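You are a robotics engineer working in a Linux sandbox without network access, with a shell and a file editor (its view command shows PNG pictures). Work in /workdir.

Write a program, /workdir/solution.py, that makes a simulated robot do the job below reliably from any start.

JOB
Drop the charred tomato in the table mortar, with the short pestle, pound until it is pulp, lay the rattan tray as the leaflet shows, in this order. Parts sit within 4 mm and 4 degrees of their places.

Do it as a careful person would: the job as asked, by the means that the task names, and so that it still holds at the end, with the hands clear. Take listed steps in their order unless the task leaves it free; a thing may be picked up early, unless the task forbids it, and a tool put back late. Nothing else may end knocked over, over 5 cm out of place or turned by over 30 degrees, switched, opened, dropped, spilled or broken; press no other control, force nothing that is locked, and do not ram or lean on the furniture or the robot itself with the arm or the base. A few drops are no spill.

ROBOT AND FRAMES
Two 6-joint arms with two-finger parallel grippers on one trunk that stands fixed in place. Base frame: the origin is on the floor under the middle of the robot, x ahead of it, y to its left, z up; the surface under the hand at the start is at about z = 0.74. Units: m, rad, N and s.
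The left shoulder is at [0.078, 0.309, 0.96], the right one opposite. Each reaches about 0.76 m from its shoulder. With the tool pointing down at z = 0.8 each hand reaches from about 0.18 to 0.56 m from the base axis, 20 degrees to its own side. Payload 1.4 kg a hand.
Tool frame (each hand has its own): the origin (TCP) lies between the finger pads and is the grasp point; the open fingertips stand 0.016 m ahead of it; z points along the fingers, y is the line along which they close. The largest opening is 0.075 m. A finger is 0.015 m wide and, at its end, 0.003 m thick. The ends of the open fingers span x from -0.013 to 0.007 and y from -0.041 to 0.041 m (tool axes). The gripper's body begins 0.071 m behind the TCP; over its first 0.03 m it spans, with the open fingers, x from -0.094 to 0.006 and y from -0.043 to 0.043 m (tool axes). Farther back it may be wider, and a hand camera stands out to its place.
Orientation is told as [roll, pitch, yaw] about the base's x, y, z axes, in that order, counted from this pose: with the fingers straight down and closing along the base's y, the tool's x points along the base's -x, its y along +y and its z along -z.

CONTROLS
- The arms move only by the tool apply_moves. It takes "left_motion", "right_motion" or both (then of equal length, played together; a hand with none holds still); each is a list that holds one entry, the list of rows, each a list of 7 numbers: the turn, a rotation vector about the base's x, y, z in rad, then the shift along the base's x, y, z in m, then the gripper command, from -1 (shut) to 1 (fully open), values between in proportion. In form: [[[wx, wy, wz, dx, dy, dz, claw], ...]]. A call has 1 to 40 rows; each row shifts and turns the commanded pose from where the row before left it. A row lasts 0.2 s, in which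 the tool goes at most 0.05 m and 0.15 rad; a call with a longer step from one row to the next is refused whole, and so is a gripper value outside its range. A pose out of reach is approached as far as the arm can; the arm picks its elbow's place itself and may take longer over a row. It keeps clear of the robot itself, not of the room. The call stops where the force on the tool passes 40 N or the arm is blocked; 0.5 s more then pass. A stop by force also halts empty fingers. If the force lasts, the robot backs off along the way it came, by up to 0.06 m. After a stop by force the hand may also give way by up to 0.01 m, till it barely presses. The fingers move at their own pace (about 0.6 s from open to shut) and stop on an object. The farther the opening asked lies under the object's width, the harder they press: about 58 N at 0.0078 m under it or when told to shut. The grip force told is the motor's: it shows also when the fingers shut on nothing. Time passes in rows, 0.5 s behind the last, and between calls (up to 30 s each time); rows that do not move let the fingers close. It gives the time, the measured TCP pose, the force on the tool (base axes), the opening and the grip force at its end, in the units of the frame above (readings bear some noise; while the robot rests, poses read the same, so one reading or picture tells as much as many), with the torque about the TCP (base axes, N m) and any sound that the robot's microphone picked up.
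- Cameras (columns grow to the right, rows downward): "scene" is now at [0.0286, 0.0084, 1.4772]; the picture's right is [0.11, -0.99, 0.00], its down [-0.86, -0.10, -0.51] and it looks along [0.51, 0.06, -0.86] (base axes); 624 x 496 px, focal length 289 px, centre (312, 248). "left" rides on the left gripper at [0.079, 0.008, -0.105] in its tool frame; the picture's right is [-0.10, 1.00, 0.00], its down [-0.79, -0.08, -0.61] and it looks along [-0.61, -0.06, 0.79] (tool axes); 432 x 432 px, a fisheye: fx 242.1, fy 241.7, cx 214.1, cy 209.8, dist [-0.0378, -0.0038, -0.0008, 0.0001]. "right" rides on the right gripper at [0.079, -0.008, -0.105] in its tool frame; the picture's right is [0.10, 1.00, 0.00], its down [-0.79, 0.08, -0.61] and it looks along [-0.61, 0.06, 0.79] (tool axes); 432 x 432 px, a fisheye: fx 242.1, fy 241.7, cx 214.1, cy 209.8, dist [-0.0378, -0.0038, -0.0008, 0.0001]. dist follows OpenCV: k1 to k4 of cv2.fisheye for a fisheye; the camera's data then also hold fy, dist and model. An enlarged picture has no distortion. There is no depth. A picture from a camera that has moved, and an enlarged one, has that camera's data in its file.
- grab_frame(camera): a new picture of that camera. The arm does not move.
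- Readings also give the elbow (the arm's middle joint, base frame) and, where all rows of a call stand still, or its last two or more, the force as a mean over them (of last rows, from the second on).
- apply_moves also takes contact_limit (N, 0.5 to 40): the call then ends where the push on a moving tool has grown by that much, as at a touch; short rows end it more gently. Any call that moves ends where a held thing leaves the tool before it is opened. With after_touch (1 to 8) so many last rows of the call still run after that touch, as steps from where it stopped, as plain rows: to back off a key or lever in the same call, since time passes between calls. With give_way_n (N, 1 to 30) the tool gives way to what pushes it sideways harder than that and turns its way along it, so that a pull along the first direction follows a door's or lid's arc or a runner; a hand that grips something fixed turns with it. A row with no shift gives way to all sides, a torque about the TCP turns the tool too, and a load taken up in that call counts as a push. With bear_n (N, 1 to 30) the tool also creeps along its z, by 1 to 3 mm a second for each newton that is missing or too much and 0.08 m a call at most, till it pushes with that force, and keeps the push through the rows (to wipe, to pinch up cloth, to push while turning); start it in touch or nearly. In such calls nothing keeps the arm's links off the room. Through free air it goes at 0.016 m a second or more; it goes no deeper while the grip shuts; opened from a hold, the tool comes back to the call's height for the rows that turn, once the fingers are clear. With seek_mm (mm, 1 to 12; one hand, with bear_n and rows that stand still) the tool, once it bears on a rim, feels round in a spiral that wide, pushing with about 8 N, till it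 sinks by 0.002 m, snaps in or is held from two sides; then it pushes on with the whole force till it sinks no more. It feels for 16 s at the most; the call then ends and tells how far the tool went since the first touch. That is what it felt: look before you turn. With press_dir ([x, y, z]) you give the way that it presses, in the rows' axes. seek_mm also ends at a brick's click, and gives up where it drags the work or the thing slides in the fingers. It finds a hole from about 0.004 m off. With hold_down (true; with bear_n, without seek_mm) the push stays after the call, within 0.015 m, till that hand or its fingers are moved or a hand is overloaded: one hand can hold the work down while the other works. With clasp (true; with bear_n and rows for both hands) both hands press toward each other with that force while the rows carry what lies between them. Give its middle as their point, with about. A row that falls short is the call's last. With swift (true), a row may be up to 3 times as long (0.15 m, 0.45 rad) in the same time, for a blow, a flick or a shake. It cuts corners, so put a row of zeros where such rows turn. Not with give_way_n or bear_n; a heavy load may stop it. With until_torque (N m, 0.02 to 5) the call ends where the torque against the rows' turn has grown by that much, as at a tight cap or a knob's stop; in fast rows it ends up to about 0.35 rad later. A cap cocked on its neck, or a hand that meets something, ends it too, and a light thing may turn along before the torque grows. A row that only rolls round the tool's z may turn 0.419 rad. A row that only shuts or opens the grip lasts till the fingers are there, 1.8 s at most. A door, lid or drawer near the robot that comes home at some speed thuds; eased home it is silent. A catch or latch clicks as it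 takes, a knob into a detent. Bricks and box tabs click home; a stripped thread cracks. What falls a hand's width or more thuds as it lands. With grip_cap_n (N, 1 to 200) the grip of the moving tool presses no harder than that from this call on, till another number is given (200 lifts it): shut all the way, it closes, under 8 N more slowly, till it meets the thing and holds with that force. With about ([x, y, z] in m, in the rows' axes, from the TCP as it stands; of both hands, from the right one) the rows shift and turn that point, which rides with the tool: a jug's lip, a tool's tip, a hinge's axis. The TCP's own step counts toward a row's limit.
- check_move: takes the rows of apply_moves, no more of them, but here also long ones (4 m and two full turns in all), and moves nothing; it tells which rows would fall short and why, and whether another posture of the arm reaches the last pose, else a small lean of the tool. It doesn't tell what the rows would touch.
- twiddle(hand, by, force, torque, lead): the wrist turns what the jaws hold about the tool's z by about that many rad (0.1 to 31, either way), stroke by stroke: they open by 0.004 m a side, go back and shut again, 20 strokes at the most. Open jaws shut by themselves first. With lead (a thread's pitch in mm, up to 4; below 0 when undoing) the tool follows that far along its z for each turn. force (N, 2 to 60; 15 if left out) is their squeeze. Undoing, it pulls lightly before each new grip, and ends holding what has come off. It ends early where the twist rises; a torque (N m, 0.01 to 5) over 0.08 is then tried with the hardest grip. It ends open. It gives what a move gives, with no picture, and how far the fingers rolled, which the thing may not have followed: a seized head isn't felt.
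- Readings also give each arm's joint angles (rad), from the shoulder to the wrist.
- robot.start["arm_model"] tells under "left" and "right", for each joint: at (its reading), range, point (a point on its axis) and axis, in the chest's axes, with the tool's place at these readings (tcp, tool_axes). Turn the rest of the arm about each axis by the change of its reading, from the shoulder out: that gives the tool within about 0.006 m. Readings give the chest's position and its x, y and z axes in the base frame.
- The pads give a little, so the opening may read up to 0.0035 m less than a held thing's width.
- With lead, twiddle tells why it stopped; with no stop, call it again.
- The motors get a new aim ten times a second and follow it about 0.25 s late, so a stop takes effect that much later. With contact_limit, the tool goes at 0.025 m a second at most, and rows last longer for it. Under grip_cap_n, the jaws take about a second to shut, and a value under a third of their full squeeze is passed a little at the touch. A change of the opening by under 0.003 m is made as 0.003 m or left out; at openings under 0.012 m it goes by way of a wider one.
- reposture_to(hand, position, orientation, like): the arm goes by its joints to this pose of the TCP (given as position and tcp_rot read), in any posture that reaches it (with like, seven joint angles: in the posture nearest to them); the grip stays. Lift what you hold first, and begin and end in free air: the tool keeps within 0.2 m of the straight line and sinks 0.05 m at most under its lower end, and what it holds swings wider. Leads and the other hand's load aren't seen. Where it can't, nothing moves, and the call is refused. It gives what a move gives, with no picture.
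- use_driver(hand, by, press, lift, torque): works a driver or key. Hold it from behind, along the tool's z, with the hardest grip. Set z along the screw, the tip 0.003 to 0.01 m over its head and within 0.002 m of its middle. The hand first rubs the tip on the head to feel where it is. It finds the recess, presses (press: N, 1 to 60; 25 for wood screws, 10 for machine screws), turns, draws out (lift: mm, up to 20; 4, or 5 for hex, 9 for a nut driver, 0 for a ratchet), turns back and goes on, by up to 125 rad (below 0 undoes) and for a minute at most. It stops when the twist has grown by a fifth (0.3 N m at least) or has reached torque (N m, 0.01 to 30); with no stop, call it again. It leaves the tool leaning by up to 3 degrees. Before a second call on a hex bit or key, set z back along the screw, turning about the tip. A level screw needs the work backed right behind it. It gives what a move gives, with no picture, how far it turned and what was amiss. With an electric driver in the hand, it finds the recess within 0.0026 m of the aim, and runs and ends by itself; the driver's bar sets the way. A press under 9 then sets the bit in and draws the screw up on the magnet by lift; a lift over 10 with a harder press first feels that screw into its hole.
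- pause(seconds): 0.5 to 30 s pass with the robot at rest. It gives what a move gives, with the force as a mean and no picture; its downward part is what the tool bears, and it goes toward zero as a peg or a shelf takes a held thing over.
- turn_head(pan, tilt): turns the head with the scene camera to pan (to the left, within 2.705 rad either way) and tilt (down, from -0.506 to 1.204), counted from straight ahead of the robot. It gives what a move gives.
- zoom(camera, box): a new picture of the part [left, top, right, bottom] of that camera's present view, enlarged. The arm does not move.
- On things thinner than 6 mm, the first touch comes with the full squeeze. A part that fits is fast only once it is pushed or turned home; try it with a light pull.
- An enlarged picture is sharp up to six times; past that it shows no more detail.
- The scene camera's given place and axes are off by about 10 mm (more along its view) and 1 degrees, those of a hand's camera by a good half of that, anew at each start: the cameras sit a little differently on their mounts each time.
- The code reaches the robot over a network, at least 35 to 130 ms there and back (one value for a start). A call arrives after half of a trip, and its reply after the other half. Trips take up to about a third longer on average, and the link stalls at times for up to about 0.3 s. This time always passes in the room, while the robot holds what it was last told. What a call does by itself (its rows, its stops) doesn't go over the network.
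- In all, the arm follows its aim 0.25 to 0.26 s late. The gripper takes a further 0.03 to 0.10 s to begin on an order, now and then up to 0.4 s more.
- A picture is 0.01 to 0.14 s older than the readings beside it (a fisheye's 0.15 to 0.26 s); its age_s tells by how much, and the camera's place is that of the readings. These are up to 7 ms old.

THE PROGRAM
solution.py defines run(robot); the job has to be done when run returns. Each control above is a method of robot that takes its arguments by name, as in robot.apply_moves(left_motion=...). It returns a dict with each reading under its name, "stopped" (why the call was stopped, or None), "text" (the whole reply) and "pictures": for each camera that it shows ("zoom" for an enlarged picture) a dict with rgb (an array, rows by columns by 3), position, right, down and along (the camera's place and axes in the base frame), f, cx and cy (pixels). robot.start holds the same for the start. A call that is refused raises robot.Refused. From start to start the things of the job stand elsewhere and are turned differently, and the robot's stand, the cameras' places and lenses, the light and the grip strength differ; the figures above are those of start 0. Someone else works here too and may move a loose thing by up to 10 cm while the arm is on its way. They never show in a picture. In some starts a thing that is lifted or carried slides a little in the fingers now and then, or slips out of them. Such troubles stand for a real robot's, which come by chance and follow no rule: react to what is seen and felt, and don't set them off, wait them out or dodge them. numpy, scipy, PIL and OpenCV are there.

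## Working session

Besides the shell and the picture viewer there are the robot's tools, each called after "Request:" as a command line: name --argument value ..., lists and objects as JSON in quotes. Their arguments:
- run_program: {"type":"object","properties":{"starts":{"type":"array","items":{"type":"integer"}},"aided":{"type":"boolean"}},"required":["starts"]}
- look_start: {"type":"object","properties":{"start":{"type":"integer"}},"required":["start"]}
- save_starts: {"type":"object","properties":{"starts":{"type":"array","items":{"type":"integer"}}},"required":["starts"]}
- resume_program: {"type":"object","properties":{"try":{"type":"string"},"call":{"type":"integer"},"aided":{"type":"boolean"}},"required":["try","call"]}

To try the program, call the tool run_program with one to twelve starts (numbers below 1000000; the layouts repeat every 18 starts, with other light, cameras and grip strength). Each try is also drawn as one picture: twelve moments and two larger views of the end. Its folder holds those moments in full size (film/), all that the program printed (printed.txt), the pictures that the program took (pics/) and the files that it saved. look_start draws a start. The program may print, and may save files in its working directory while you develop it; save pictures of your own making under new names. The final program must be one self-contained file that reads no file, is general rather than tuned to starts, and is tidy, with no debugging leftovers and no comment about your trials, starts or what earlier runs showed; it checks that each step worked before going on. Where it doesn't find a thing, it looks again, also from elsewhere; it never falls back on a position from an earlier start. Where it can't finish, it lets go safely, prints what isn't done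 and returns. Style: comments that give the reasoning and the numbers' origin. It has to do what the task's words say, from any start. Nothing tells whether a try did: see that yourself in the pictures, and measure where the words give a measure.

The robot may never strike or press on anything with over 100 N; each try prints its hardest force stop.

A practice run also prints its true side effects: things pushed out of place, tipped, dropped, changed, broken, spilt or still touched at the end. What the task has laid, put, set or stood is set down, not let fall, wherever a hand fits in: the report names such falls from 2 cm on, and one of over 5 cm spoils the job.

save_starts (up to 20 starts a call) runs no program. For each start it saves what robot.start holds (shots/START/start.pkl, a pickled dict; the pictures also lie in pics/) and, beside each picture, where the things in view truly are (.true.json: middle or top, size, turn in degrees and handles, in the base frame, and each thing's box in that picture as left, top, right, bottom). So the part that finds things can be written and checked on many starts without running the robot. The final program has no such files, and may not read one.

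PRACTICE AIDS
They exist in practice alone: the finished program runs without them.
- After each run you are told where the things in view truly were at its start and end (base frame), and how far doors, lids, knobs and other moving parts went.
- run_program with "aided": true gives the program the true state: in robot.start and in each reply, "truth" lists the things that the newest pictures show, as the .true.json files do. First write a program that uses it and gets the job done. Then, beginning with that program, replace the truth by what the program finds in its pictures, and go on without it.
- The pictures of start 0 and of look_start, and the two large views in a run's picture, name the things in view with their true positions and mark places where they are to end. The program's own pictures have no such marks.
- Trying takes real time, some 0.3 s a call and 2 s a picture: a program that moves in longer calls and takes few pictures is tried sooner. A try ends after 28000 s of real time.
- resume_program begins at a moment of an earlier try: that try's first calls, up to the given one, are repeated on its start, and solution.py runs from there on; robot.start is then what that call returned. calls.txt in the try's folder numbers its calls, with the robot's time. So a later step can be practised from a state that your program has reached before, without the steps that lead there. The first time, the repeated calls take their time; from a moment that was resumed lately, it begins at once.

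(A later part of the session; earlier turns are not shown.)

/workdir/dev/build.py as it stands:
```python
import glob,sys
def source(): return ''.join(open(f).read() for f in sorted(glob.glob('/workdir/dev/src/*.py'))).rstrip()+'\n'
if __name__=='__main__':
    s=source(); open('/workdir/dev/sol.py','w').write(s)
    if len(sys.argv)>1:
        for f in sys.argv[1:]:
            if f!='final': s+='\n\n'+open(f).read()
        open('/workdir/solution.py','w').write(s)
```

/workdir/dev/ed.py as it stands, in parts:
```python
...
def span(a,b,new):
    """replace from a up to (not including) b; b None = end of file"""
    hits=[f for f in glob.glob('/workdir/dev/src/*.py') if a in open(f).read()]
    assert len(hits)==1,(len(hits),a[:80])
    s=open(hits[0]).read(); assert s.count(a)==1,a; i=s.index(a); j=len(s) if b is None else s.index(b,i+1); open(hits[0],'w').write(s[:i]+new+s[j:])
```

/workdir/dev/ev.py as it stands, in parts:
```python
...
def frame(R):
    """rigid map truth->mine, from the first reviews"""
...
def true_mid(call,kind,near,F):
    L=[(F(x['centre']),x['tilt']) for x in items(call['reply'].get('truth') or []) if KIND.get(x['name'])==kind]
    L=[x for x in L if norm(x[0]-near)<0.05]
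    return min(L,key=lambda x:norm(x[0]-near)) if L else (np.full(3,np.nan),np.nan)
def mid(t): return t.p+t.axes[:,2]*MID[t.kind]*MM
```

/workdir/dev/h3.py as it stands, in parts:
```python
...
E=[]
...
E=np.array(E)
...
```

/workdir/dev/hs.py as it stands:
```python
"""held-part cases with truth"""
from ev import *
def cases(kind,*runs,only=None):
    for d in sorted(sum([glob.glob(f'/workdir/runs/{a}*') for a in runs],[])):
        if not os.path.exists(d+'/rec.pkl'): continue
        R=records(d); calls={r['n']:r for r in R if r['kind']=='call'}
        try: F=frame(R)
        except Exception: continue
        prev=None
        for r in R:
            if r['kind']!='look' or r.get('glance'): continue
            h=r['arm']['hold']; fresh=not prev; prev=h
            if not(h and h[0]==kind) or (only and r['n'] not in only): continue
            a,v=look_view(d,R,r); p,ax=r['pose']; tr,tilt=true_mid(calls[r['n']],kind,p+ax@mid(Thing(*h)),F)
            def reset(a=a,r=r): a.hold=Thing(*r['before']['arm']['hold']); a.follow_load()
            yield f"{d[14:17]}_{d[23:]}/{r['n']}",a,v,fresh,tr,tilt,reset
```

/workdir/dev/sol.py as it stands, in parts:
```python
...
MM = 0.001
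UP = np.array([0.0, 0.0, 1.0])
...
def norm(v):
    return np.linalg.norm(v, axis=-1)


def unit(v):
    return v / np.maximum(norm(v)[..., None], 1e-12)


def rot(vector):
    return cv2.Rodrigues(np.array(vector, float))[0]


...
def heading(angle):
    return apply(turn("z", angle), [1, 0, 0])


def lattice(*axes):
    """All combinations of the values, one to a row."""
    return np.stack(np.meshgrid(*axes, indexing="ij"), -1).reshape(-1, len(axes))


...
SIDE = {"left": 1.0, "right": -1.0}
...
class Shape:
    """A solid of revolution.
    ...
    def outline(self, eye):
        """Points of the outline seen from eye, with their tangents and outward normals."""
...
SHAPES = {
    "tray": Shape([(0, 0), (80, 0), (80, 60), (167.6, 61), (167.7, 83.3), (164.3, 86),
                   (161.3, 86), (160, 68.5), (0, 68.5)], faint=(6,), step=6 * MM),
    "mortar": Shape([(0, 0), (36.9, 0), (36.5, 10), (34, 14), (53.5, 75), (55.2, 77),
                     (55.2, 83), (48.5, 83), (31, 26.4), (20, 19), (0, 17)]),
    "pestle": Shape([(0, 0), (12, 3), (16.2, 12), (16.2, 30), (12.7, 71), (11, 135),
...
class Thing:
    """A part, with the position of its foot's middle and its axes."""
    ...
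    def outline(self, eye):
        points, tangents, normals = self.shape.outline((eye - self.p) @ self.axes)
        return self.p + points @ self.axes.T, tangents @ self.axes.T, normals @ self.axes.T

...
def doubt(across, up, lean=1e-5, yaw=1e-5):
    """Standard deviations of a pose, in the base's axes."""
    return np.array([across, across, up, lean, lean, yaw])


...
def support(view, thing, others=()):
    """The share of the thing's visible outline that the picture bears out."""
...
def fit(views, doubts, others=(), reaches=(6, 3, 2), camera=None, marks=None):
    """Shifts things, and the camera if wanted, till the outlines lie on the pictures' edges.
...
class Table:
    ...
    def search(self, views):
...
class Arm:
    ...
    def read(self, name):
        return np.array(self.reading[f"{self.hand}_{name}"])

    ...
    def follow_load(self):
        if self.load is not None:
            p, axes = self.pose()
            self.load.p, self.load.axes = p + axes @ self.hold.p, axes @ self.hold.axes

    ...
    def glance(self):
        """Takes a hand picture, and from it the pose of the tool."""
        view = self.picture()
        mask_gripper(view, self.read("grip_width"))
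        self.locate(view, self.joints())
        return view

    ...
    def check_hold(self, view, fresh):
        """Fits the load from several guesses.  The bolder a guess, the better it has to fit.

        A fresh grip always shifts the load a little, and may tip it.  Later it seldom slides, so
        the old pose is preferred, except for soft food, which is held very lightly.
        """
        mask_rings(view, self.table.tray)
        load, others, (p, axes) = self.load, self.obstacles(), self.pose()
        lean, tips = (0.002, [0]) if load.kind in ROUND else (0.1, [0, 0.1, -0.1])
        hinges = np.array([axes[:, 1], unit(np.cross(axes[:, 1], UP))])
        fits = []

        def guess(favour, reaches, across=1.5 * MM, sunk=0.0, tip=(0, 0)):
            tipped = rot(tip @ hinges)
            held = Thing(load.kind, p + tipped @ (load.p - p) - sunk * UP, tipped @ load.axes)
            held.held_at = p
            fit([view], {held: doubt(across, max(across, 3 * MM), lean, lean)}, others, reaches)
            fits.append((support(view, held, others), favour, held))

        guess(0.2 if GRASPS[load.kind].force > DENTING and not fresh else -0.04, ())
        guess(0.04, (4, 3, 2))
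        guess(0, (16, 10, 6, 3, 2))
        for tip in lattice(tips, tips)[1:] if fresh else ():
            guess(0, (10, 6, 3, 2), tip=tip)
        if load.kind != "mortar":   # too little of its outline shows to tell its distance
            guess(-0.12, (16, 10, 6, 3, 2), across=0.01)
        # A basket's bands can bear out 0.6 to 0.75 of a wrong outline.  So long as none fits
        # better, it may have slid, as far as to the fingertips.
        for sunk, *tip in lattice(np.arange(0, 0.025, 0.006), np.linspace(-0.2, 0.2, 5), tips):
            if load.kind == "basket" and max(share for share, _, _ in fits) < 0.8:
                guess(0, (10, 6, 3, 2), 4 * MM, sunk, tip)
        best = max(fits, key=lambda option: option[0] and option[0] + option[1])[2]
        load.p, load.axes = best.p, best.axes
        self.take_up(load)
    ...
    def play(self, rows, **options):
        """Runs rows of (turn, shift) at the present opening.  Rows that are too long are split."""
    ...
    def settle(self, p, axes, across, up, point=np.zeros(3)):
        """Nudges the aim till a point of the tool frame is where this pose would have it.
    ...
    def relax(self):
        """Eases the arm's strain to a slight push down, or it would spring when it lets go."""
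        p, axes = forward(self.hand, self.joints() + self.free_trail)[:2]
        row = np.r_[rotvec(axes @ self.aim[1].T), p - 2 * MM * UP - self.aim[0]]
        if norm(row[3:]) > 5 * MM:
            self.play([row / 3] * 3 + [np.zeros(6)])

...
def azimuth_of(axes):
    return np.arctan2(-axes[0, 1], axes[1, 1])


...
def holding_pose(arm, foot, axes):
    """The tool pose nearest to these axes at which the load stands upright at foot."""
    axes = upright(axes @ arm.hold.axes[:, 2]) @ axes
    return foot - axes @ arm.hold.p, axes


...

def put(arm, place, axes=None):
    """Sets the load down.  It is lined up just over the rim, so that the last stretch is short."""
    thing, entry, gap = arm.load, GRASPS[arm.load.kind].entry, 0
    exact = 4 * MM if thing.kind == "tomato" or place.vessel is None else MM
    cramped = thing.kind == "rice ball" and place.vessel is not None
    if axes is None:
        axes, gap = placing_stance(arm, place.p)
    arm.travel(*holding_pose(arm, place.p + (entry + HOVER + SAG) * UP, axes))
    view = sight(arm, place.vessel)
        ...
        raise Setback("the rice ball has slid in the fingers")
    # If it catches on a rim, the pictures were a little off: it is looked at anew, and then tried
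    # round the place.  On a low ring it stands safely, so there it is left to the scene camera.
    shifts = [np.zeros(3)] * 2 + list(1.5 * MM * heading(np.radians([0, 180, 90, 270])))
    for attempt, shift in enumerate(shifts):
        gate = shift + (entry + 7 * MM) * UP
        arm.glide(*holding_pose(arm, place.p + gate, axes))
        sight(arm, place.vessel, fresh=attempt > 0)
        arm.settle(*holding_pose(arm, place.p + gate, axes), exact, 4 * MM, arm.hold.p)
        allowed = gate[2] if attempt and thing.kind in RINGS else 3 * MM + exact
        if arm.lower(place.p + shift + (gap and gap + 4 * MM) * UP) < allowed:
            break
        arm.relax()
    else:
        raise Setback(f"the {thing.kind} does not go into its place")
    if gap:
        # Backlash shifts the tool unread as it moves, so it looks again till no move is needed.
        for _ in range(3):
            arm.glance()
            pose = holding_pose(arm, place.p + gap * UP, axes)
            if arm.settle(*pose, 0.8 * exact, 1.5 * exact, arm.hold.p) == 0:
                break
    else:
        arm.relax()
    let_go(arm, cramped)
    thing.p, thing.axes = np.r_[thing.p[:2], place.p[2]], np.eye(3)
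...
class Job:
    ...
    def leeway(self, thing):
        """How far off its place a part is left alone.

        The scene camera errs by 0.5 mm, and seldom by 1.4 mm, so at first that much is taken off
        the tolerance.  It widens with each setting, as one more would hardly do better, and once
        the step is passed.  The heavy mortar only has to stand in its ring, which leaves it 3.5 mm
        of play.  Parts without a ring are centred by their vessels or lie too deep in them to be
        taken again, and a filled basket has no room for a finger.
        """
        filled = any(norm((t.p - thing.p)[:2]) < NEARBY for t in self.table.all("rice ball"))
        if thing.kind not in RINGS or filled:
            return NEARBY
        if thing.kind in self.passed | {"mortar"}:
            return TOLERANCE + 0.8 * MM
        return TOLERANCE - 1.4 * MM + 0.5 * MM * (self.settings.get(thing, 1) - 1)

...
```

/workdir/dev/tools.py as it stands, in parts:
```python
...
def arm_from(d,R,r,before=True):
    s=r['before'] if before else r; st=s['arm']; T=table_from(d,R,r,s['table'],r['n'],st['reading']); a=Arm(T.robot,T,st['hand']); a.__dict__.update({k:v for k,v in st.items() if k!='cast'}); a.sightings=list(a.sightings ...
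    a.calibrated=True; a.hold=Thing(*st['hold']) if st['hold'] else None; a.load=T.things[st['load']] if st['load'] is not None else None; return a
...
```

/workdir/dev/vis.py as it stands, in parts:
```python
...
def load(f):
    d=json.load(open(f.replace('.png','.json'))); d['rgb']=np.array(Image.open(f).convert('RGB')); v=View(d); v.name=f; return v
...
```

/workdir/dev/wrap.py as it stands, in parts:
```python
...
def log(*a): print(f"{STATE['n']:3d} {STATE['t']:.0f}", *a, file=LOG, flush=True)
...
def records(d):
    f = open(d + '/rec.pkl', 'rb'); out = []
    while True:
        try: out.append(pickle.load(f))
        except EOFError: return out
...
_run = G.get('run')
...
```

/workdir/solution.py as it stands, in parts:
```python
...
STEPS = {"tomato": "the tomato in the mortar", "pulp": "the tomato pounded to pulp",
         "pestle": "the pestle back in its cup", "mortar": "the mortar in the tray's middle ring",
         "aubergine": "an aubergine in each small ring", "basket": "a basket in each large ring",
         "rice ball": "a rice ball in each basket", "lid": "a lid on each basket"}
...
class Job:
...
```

```bash
cd /workdir/dev && cat > m2.py <<'E'
from hs import *
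C=pickle.load(open('/tmp/mortar.pkl','rb'))
P0=[(0, 0), (36.9, 0), (36.5, 10), (34, 14), (53.5, 75), (55.2, 77),(55.2, 83), (48.5, 83), (31, 26.4), (20, 19), (0, 17)]
def check(view,load,others,p,axes,fresh,across=1.5*MM,up=3*MM,keep=0.2):
    lean,tips=0.1,[0,0.1,-0.1]; hinges=np.array([axes[:,1],unit(np.cross(axes[:,1],UP))]); fits=[]
    def guess(favour,reaches,tip=(0,0)):
        tipped=rot(tip@hinges); held=Thing(load.kind,p+tipped@(load.p-p),tipped@load.axes); held.held_at=p
        fit([view],{held:doubt(across,up,lean,lean)},others,reaches); fits.append((support(view,held,others),favour,held))
    guess(keep if not fresh else -0.04,()); guess(0.04,(4,3,2)); guess(0,(16,10,6,3,2))
    for tip in lattice(tips,tips)[1:] if fresh else (): guess(0,(10,6,3,2),tip)
    return max(fits,key=lambda o:o[0] and o[0]+o[1])
def trial(label,shape,verbose=False,**k):
    SHAPES['mortar']=shape; E=[]; j=0
    for c in C:
        p,ax=c['pose']; j=0 if c['fresh'] else j+1
        if not j: h=c['hold']
        s,_,t=check(c['v'],Thing('mortar',p+ax@h[0],ax@h[1]),[Thing(*o) for o in c['others']],p,ax,c['fresh'],**k)
        h=((t.p-p)@ax,ax.T@t.axes); m=t.middle
        tg=heading(azimuth_of(ax)); sd=np.cross(UP,tg); sd*=np.sign((p-m)@sd); e=(c['tr']-m)*1e3
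        E.append((j,e@tg,e@sd,e[2],np.degrees(t.lean)-c['tilt'],s))
        if verbose: print(c['name'],np.array(E[-1]))
    A=np.array(E); print(label)
    for j in (0,1,2): B=A[A[:,0]==j]; print('  ',j,len(B),np.nanmean(B[:,1:],0),np.nanstd(B[:,1:],0),'max %.1f'%np.nanmax(norm(B[:,1:3])))
    return A
if __name__=='__main__':
    trial('now',Shape(P0)); trial('faint',Shape(P0,faint=(7,))); trial('faint tight',Shape(P0,faint=(7,)),across=0.7*MM,up=1*MM);trial('tight',Shape(P0),across=0.7*MM,up=1*MM)
E
time OMP_NUM_THREADS=1 python m2.py
```

```text
now
   0 36 [-0.12  0.24 -0.43  0.09  0.71] [0.65 0.96 1.32 0.41 0.06] max 3.2
   1 36 [ 0.54 -0.03 -0.04  0.01  0.72] [0.85 0.84 0.99 1.12 0.08] max 3.3
   2 36 [ 0.78 -0.33 -0.1   0.07  0.77] [1.04 1.01 0.8  1.13 0.08] max 3.8
faint
   0 36 [-0.35  0.38  1.7   1.46  0.71] [0.91 1.3  2.41 1.24 0.07] max 3.9
   1 36 [ 0.49  0.07  1.87 -1.41  0.68] [1.19 0.97 2.1  1.69 0.11] max 3.3
   2 36 [ 0.98 -0.15  1.47  1.09  0.74] [1.57 0.95 1.7  1.61 0.11] max 5.1
faint tight
   0 36 [ 0.05  0.07 -0.07  0.39  0.69] [0.69 0.94 0.77 1.01 0.08] max 2.7
   1 36 [ 0.9  -0.12  0.16 -0.62  0.7 ] [0.94 0.84 0.52 1.2  0.11] max 3.6
   2 36 [ 1.14 -0.21  0.23  0.04  0.73] [1.16 0.83 0.52 0.72 0.09] max 4.2
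tight
   0 36 [-0.1   0.21 -0.48  0.01  0.72] [0.6  0.75 0.84 0.43 0.06] max 2.7
   1 36 [ 0.43  0.04 -0.18  0.05  0.72] [0.63 0.66 0.56 0.59 0.09] max 2.8
   2 36 [ 0.47 -0.06 -0.14  0.14  0.75] [0.75 0.73 0.44 0.45 0.08] max 2.7
real	1m6.471s
user	1m5.287s
sys	0m0.574s
```

```bash
cd /workdir/dev && cat > m3.py <<'E'
from m2 import *
def prof(r,h):
    P=list(P0); P[7]=(r,h); return Shape(P)
if sys.argv[1]=='a':
    trial('0.4/0.6',Shape(P0),across=0.4*MM,up=0.6*MM); trial('0.7/3',Shape(P0),across=0.7*MM,up=3*MM); trial('keep .4',Shape(P0),keep=0.4); trial('tight keep .4',Shape(P0),keep=0.4,across=0.7*MM,up=MM,verbose=True)
else:
    for r,h in ((47.5,82.5),(47.5,81.5),(48.5,82),(49.5,82.5)): trial(f'{r} {h}',prof(r,h))
E
(OMP_NUM_THREADS=1 python m3.py a > /tmp/ma.txt &  OMP_NUM_THREADS=1 python m3.py b > /tmp/mb.txt; wait); grep -v '^0[12]' /tmp/ma.txt; cat /tmp/mb.txt; grep '^0[12]' /tmp/ma.txt | tr -d '[]' | awk '{ if ($3*$3+$4*$4>3) print }'
```

```text
0.4/0.6
   0 36 [-0.07  0.1  -0.45  0.08  0.71] [0.62 0.78 0.77 0.39 0.07] max 2.6
   1 36 [ 0.45 -0.06 -0.2   0.06  0.71] [0.61 0.65 0.59 0.59 0.09] max 3.1
   2 36 [ 0.53 -0.15 -0.12  0.11  0.75] [0.81 0.71 0.53 0.62 0.08] max 3.3
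0.7/3
   0 36 [-0.04  0.2  -0.52 -0.09  0.71] [0.62 0.8  0.87 0.65 0.06] max 2.7
   1 36 [ 0.5   0.01 -0.16  0.16  0.72] [0.65 0.66 0.52 0.5  0.08] max 2.7
   2 36 [ 0.5  -0.07 -0.11  0.19  0.77] [0.76 0.68 0.44 0.44 0.08] max 2.7
keep .4
   0 36 [-0.12  0.25 -0.42  0.08  0.71] [0.65 0.97 1.32 0.41 0.06] max 3.2
   1 36 [ 0.33  0.08 -0.05 -0.11  0.69] [0.68 0.73 1.   1.12 0.1 ] max 2.9
   2 36 [ 0.35  0.01 -0.   -0.17  0.71] [0.8  0.82 0.88 1.12 0.09] max 3.1
tight keep .4
   0 36 [-0.11  0.22 -0.47  0.01  0.72] [0.6  0.76 0.84 0.43 0.06] max 2.7
   1 36 [ 0.33  0.07 -0.15 -0.06  0.69] [0.55 0.6  0.59 0.68 0.09] max 2.8
   2 36 [ 0.31  0.03 -0.14 -0.02  0.7 ] [0.64 0.63 0.63 0.51 0.09] max 3.0
47.5 82.5
   0 36 [-0.04  0.28 -0.5  -0.03  0.72] [0.64 0.99 1.38 0.43 0.05] max 3.2
   1 36 [ 0.61  0.   -0.04  0.06  0.75] [0.93 0.89 1.02 1.15 0.08] max 3.6
   2 36 [ 0.65 -0.11 -0.13  0.    0.77] [0.98 0.92 0.87 1.09 0.08] max 4.0
47.5 81.5
   0 36 [-0.09  0.32 -0.7  -0.08  0.71] [0.74 0.9  1.28 0.45 0.05] max 3.2
   1 36 [ 0.45  0.14 -0.29  0.54  0.73] [0.85 0.86 1.   1.19 0.08] max 3.9
   2 36 [ 0.82 -0.22 -0.46  0.5   0.76] [1.2  0.93 1.   1.23 0.07] max 4.3
48.5 82
   0 36 [-0.19  0.36 -0.53 -0.04  0.7 ] [0.65 0.85 1.26 0.48 0.06] max 3.2
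   1 36 [ 0.36  0.13 -0.13  0.41  0.7 ] [0.79 0.83 1.01 1.17 0.08] max 3.7
   2 36 [ 0.63 -0.19 -0.31  0.41  0.73] [0.95 0.92 1.02 1.18 0.08] max 4.1
49.5 82.5
   0 36 [-0.32  0.4  -0.48  0.03  0.69] [0.64 0.83 1.17 0.52 0.06] max 3.3
   1 36 [ 0.25  0.18 -0.14  0.39  0.66] [0.78 0.8  0.94 1.21 0.08] max 3.9
   2 36 [ 0.4   0.02 -0.22  0.33  0.69] [1.04 0.83 0.92 1.17 0.08] max 4.3
021_56/125  1.    1.79 -2.14 -1.23  0.15  0.85
021_56/127  2.    2.51 -1.61 -1.21 -0.29  0.73
022_72/121  0.    0.05  2.71  0.01 -0.24  0.67
023_59/121  2.    1.91 -0.73 -0.43  0.16  0.6 
023_86/123  0.   -0.71  2.2  -1.66 -0.31  0.69
```

```bash
cd /workdir/dev && cat > m4.py <<'E'
from ev import *
import re
kind='mortar'; rows=[]
vec=lambda l:np.array(re.search(r'\[(.*?)\]',l)[1].split(),float)
for d in sorted(sum([glob.glob(f'/workdir/runs/{a}*') for a in sys.argv[1:]],[])):
    R=records(d); calls={r['n']:r for r in R if r['kind']=='call'}; L=open(d+'/log.txt').read().split('\n'); F=frame(R)
    for i,l in enumerate(L):
        if f'DONE {kind}' not in l: continue
        back=lambda w:next(x for x in L[i::-1] if w in x); N=lambda w:int(back(w).split()[0])
        place=vec(back(' PUT'))/1e3; n=int(l.split()[0])
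        r=[r for r in R if r['kind']=='look' and r['n']<n][-1]; a=arm_from(d,R,r,False); row=[]
        for k in (r['n'],N('  settle'),N('  settle')+1,N('  lower'),N('release off'),N('release off')+1,n):
            a.reading=calls[k]['reply'] if 'left_position' in calls[k]['reply'] else a.reading; a.follow_load()
            tr,T=true_mid(calls[k],kind,place+0.05*UP,F)
            row.append((tr-mid(a.load))[:2]*1e3 if k<=N('  lower') and len(row)<4 else (tr-place)[:2]*1e3)
            if len(row)==4: row.append((tr-place)[:2]*1e3); TT=T
        rows.append(np.array(row)*[1,-SIDE[a.hand]]); print(d[14:],a.hand[0],*[f'({x:.1f},{y:.1f})' for x,y in row],TT,vec(back('  settle')))
A=np.array(rows); print('err look/settle/step1/lower | true lower/relax/open/end'); print(np.nanmean(A,0).T); print(np.nanstd(A,0).T); print(np.nanmean(np.diff(A,axis=1),0).T); print(np.nanstd(np.diff(A,axis=1),0).T)
E
OMP_NUM_THREADS=1 python m4.py 021 022 023
```

```text
021_start101 r (0.5,0.8) (-0.2,-0.0) (-0.5,1.8) (0.1,0.8) (-0.1,1.1) (-0.1,1.1) (-0.1,1.1) (-0.1,1.1) 0 [-3.3  0.2 -3.3]
021_start102 r (1.5,2.4) (0.4,4.1) (0.9,3.6) (0.4,3.6) (0.3,3.0) (0.3,3.0) (1.3,3.0) (1.3,3.0) 1 [-6.5 -6.5 -7.8]
021_start45 r (-0.9,-0.4) (-0.7,0.3) (-0.8,0.8) (-0.2,0.2) (-0.3,0.3) (-0.3,0.3) (-0.3,0.3) (-0.3,0.3) 0 [-5.2 -0.6 -6.8]
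021_start47 r (-0.3,0.6) (-0.1,1.1) (-0.2,1.5) (-0.3,0.8) (0.0,1.0) (0.0,1.0) (0.0,1.0) (0.0,1.0) 1 [-2.5  1.4 -7.6]
021_start48 r (1.2,0.4) (1.3,0.0) (1.4,-0.1) (0.8,0.8) (0.4,1.8) (-0.6,0.8) (0.4,0.8) (0.4,0.8) 1 [-5.8 -6.4 -8.1]
021_start50 l (1.0,-2.6) (0.7,-2.4) (1.2,-2.2) (0.8,-2.3) (0.3,-2.3) (0.3,-2.3) (1.3,-3.3) (1.3,-3.3) 2 [-2.5  1.6 -7.6]
021_start54 r (-1.1,0.7) (-1.3,0.5) (-1.5,0.8) (-1.2,0.9) (0.6,2.2) (0.6,2.2) (0.6,2.2) (0.6,2.2) 1 [ -4.3  -1.9 -12.3]
021_start56 r (0.6,0.9) (-1.3,1.8) (-1.9,2.5) (-1.7,2.1) (-2.3,2.6) (-2.4,1.6) (-2.4,1.6) (-2.4,1.6) 1 [ 1.6 -0.7 -2.3]
022_start46 r (2.3,0.8) (0.5,2.8) (1.0,2.7) (0.7,3.7) (0.7,3.3) (0.7,2.3) (0.7,2.3) (0.7,2.3) 1 [-8.3 -3.  -7.2]
022_start49 r (-0.3,0.0) (-0.7,1.4) (-0.9,0.1) (-1.0,1.5) (-0.9,1.9) (-0.9,1.9) (-0.9,1.9) (-0.9,1.9) 0 [-5.6 -4.  -8.3]
022_start51 l (-0.2,1.1) (0.2,0.8) (-0.4,0.9) (-0.3,0.6) (-0.9,1.1) (-0.9,2.1) (-2.9,3.1) (-2.9,3.1) 5 [-2.3  2.6 -7.7]
022_start52 r (1.6,2.3) (1.7,1.9) (1.6,2.5) (0.9,2.9) (0.9,3.0) (1.9,3.0) (1.9,3.0) (1.9,3.0) 1 [ -3.5  -5.2 -10.1]
022_start53 r (0.6,-0.1) (-0.3,0.9) (0.4,0.0) (-0.9,1.2) (-0.9,1.1) (-0.9,1.1) (-0.9,1.1) (-0.9,1.1) 0 [ 0.5 -2.4 -1.8]
022_start55 r (0.1,0.3) (-1.2,2.5) (-0.5,1.1) (-0.7,1.7) (-1.0,1.5) (-1.0,1.5) (-1.0,1.5) (-1.0,1.5) 0 [-1.6 -4.6 -4.4]
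022_start65 r (0.5,0.1) (0.1,1.2) (-0.1,1.0) (-0.5,1.1) (-0.1,1.3) (-0.1,1.3) (0.9,1.3) (0.9,1.3) 1 [-3.4  0.1 -6.3]
022_start66 r (0.7,1.3) (-0.6,2.8) (-1.2,3.9) (-0.5,3.2) (-0.6,4.0) (-0.6,4.0) (-0.6,4.0) (-0.6,4.0) 0 [-4.1 -7.3 -7.9]
022_start68 l (0.0,1.4) (-0.7,0.7) (0.1,1.8) (-0.8,-0.2) (-0.9,-0.3) (-0.9,-0.3) (0.1,-0.3) (0.1,-0.3) 1 [-2.7  2.7 -7.1]
022_start72 r (-0.4,0.5) (-1.5,1.5) (-1.9,2.0) (-1.5,1.7) (-0.6,2.3) (-0.6,2.3) (-0.6,2.3) (-0.6,2.3) 0 [-2.5  0.9 -3.3]
022_start83 r (0.2,0.6) (-0.4,0.5) (0.1,0.4) (-0.4,0.4) (-0.1,1.0) (-2.1,1.0) (-2.1,1.0) (-2.1,1.0) 1 [-3.9 -0.7 -7.9]
022_start84 r (0.2,0.1) (-0.2,1.0) (-1.4,2.0) (-0.6,2.0) (0.3,2.1) (-0.7,2.1) (0.3,2.1) (0.3,2.1) 1 [ -3.6  -4.8 -10.7]
023_start1001 r (0.1,0.3) (-0.8,1.9) (-0.7,2.5) (-0.7,2.3) (-1.0,2.1) (-1.0,2.1) (-1.0,2.1) (-1.0,2.1) 0 [-3.8  0.6 -7.1]
023_start1002 r (0.7,1.5) (1.5,1.5) (1.2,2.0) (1.1,2.8) (1.3,3.0) (1.3,2.0) (1.3,3.0) (1.3,3.0) 0 [-5.6 -7.  -7.8]
023_start57 r (1.5,3.5) (-0.1,4.3) (0.2,4.9) (0.2,4.5) (-0.8,3.8) (-0.8,3.8) (0.2,3.8) (0.2,3.8) 1 [-1.1 -8.  -5.6]
023_start58 r (-0.0,0.4) (0.4,0.7) (-0.2,0.5) (0.2,0.3) (-0.0,0.3) (-0.0,0.3) (-0.0,0.3) (-0.0,0.3) 0 [-2.5 -4.  -7.4]
023_start59 r (1.6,2.2) (0.4,3.1) (0.2,3.4) (0.2,3.9) (-0.0,3.8) (-1.0,2.8) (-1.0,3.8) (-1.0,3.8) 1 [-3.3 -4.6 -6.2]
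023_start61 r (1.2,3.6) (1.5,3.1) (1.1,2.7) (1.3,3.7) (1.0,3.9) (1.0,3.9) (1.0,3.9) (1.0,3.9) 1 [ -2.8  -5.4 -11. ]
023_start62 r (0.2,0.8) (0.1,1.0) (0.2,0.8) (-0.1,1.2) (-1.1,0.7) (-2.1,0.7) (-2.1,0.7) (-2.1,0.7) 0 [ 0.8 -2.4 -0.9]
023_start64 r (-1.6,0.4) (-1.8,0.4) (-0.1,-0.3) (-1.4,1.2) (-1.3,1.3) (-1.4,0.3) (-1.4,0.3) (-1.4,0.3) 0 [-3.6 -0.3 -8.4]
023_start74 r (1.3,2.1) (0.8,1.4) (1.6,2.0) (1.7,1.6) (2.6,2.7) (2.6,2.7) (1.6,2.7) (1.6,2.7) 0 [-4.7 -5.1 -5.8]
023_start78 l (0.2,0.1) (0.1,0.9) (-0.2,1.1) (-0.3,0.2) (-0.2,0.2) (-0.2,0.2) (0.8,0.2) (0.8,0.2) 1 [-1.   2.5 -4.6]
023_start86 r (-0.5,0.8) (-1.0,1.4) (-1.4,1.3) (-1.1,1.3) (-0.5,1.7) (-0.5,1.7) (-0.5,1.7) (-0.5,1.7) 0 [-6.  -3.8 -8. ]
023_start90 r (0.7,1.3) (1.4,1.6) (0.7,2.0) (0.0,2.2) (0.3,2.2) (0.3,2.2) (1.3,2.2) (1.3,2.2) 0 [-7.3 -4.8 -6.1]
err look/settle/step1/lower | true lower/relax/open/end
[[ 0.42 -0.06 -0.07 -0.18 -0.15 -0.31 -0.12 -0.12]
 [ 0.88  1.4   1.46  1.73  1.88  1.66  1.73  1.73]]
[[0.84 0.92 0.99 0.84 0.91 1.06 1.2  1.2 ]
 [1.14 1.27 1.48 1.27 1.24 1.28 1.46 1.46]]
[[-0.48 -0.01 -0.1   0.03 -0.16  0.19  0.  ]
 [ 0.52  0.07  0.27  0.15 -0.22  0.06  0.  ]]
[[0.69 0.58 0.51 0.57 0.51 0.63 0.  ]
 [0.8  0.7  0.69 0.46 0.41 0.35 0.  ]]
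```

```bash
cd /workdir/dev && sed -i "s/^kind='mortar'/kind=os.environ.get('K','mortar')/" m4.py && (K=basket OMP_NUM_THREADS=1 python m4.py 022 023 | tail -9 > /tmp/ma.txt & K=aubergine OMP_NUM_THREADS=1 python m4.py 022 023 | tail -9 > /tmp/mb.txt; wait); cat /tmp/ma.txt /tmp/mb.txt; cat ed.py
```

```text
err look/settle/step1/lower | true lower/relax/open/end
[[-0.37 -0.45 -0.41 -0.53 -0.19 -0.13  0.08  0.08]
 [-0.39 -0.26 -0.17 -0.1   0.19  0.21  0.44  0.44]]
[[0.45 0.53 0.54 0.53 1.11 1.26 1.14 1.14]
 [0.51 0.66 0.62 0.63 0.85 0.9  0.82 0.82]]
[[-0.07  0.04 -0.12  0.34  0.05  0.21  0.  ]
 [ 0.13  0.08  0.07  0.29  0.03  0.23  0.  ]]
[[0.41 0.51 0.53 0.85 0.28 0.52 0.  ]
 [0.49 0.58 0.58 0.49 0.23 0.48 0.  ]]
err look/settle/step1/lower | true lower/relax/open/end
[[-0.2  -0.15 -0.13  0.07  0.   -0.11 -0.12 -0.12]
 [ 0.44  0.39  0.44  0.39  0.4   0.44  0.49  0.49]]
[[0.99 0.86 0.89 0.86 1.07 0.92 1.   1.  ]
 [0.87 0.94 0.91 1.02 1.07 0.99 0.99 0.99]]
[[ 0.05  0.01  0.2  -0.07 -0.11 -0.01  0.  ]
 [-0.05  0.05 -0.05  0.01  0.04  0.06  0.  ]]
[[0.44 0.37 0.81 0.91 0.76 0.35 0.  ]
 [0.49 0.4  1.   1.24 0.79 0.33 0.  ]]
import glob
def sub(old,new,count=1):
    hits=[f for f in glob.glob('/workdir/dev/src/*.py') if old in open(f).read()]
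    assert len(hits)==1,(len(hits),old[:80])
    s=open(hits[0]).read(); assert s.count(old)==count,(s.count(old),old[:80]); open(hits[0],'w').write(s.replace(old,new))
def span(a,b,new):
    """replace from a up to (not including) b; b None = end of file"""
    hits=[f for f in glob.glob('/workdir/dev/src/*.py') if a in open(f).read()]
    assert len(hits)==1,(len(hits),a[:80])
    s=open(hits[0]).read(); assert s.count(a)==1,a; i=s.index(a); j=len(s) if b is None else s.index(b,i+1); open(hits[0],'w').write(s[:i]+new+s[j:])
```

```bash
cd /workdir/dev && cat > /tmp/e.py <<'E'
import sys; sys.path.insert(0,"/workdir/dev"); from ed import *
sub('''        hinges = np.array([axes[:, 1], unit(np.cross(axes[:, 1], UP))])
        fits = []

        def guess(favour, reaches, across=1.5 * MM, sunk=0.0, tip=(0, 0)):''','''        hinges = np.array([axes[:, 1], unit(np.cross(axes[:, 1], UP))])
        # The mortar is 3 mm out of round, so the fingers tell its distance better than its outline.
        firm, fits = load.kind == "mortar", []

        def guess(favour, reaches, across=(0.7 if firm else 1.5) * MM, sunk=0.0, tip=(0, 0)):''')
sub('''        if load.kind != "mortar":   # too little of its outline shows to tell its distance
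''','''        if not firm:
''')
sub('''def put(arm, place, axes=None):''','''def line_up(arm, foot, axes, across, up):
    """Backlash shifts the tool unread as it moves, so it looks again till no move is needed."""
    for _ in range(3):
        arm.glance()
        if arm.settle(*holding_pose(arm, foot, axes), across, up, arm.hold.p) == 0:
            break


def put(arm, place, axes=None):''')
sub('''        arm.settle(*holding_pose(arm, place.p + gate, axes), exact, 4 * MM, arm.hold.p)
''','''        arm.settle(*holding_pose(arm, place.p + gate, axes), exact, 4 * MM, arm.hold.p)
        if thing.kind == "mortar":
            line_up(arm, place.p + gate, axes, exact, 4 * MM)
''')
span('''        # Backlash shifts the tool unread as it moves, so it looks again till no move is needed.
        for _ in range(3):''','''    else:
        arm.relax()
    let_go''','''        line_up(arm, place.p + gap * UP, axes, 0.8 * exact, 1.5 * exact)
''')
sub('''        the step is passed.  The heavy mortar only has to stand in its ring, which leaves it 3.5 mm
        of play.  Parts without a ring are centred by their vessels or lie too deep in them to be
        taken again, and a filled basket has no room for a finger.
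''','''        the step is passed.  Parts without a ring are centred by their vessels or lie too deep in
        them to be taken again, and a filled basket has no room for a finger.
''')
sub('''if thing.kind in self.passed | {"mortar"}:''','''if thing.kind in self.passed:''')
E
python /tmp/e.py && python tidy.py && python build.py wrap.py && OMP_NUM_THREADS=1 python smoke.py 2 | tail -3
```

```text
Counter()
smoke end 251 calls 506 s; real 59
```

```bash
cd /workdir/dev && cat build.py && cat > x6.py <<'E'
def experiment(robot):
    for k in ('aubergine', 'basket', 'rice ball', 'lid'): STEPS.pop(k, None)
    orig = Job.leeway
    Job.leeway = lambda j, t: 0 if t.kind == 'mortar' and j.settings.get(t, 0) < 2 else orig(j, t)
    _run(robot)
E
python build.py x6.py wrap.py; tail -5 ../solution.py; grep -n "def experiment" ../solution.py
```

```text
import glob,sys
def source(): return ''.join(open(f).read() for f in sorted(glob.glob('/workdir/dev/src/*.py'))).rstrip()+'\n'
if __name__=='__main__':
    s=source(); open('/workdir/dev/sol.py','w').write(s)
    if len(sys.argv)>1:
        for f in sys.argv[1:]:
            if f!='final': s+='\n\n'+open(f).read()
        open('/workdir/solution.py','w').write(s)
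def run(robot):
    t0 = time.time(); c0 = time.process_time()
    try: G.get('experiment', _run)(Spy(robot))
    except Exception: log(traceback.format_exc()); print(traceback.format_exc()[-100:])
    log('end: real %.0f cpu %.0f' % (time.time() - t0, time.process_time() - c0))
1983:def experiment(robot):
```

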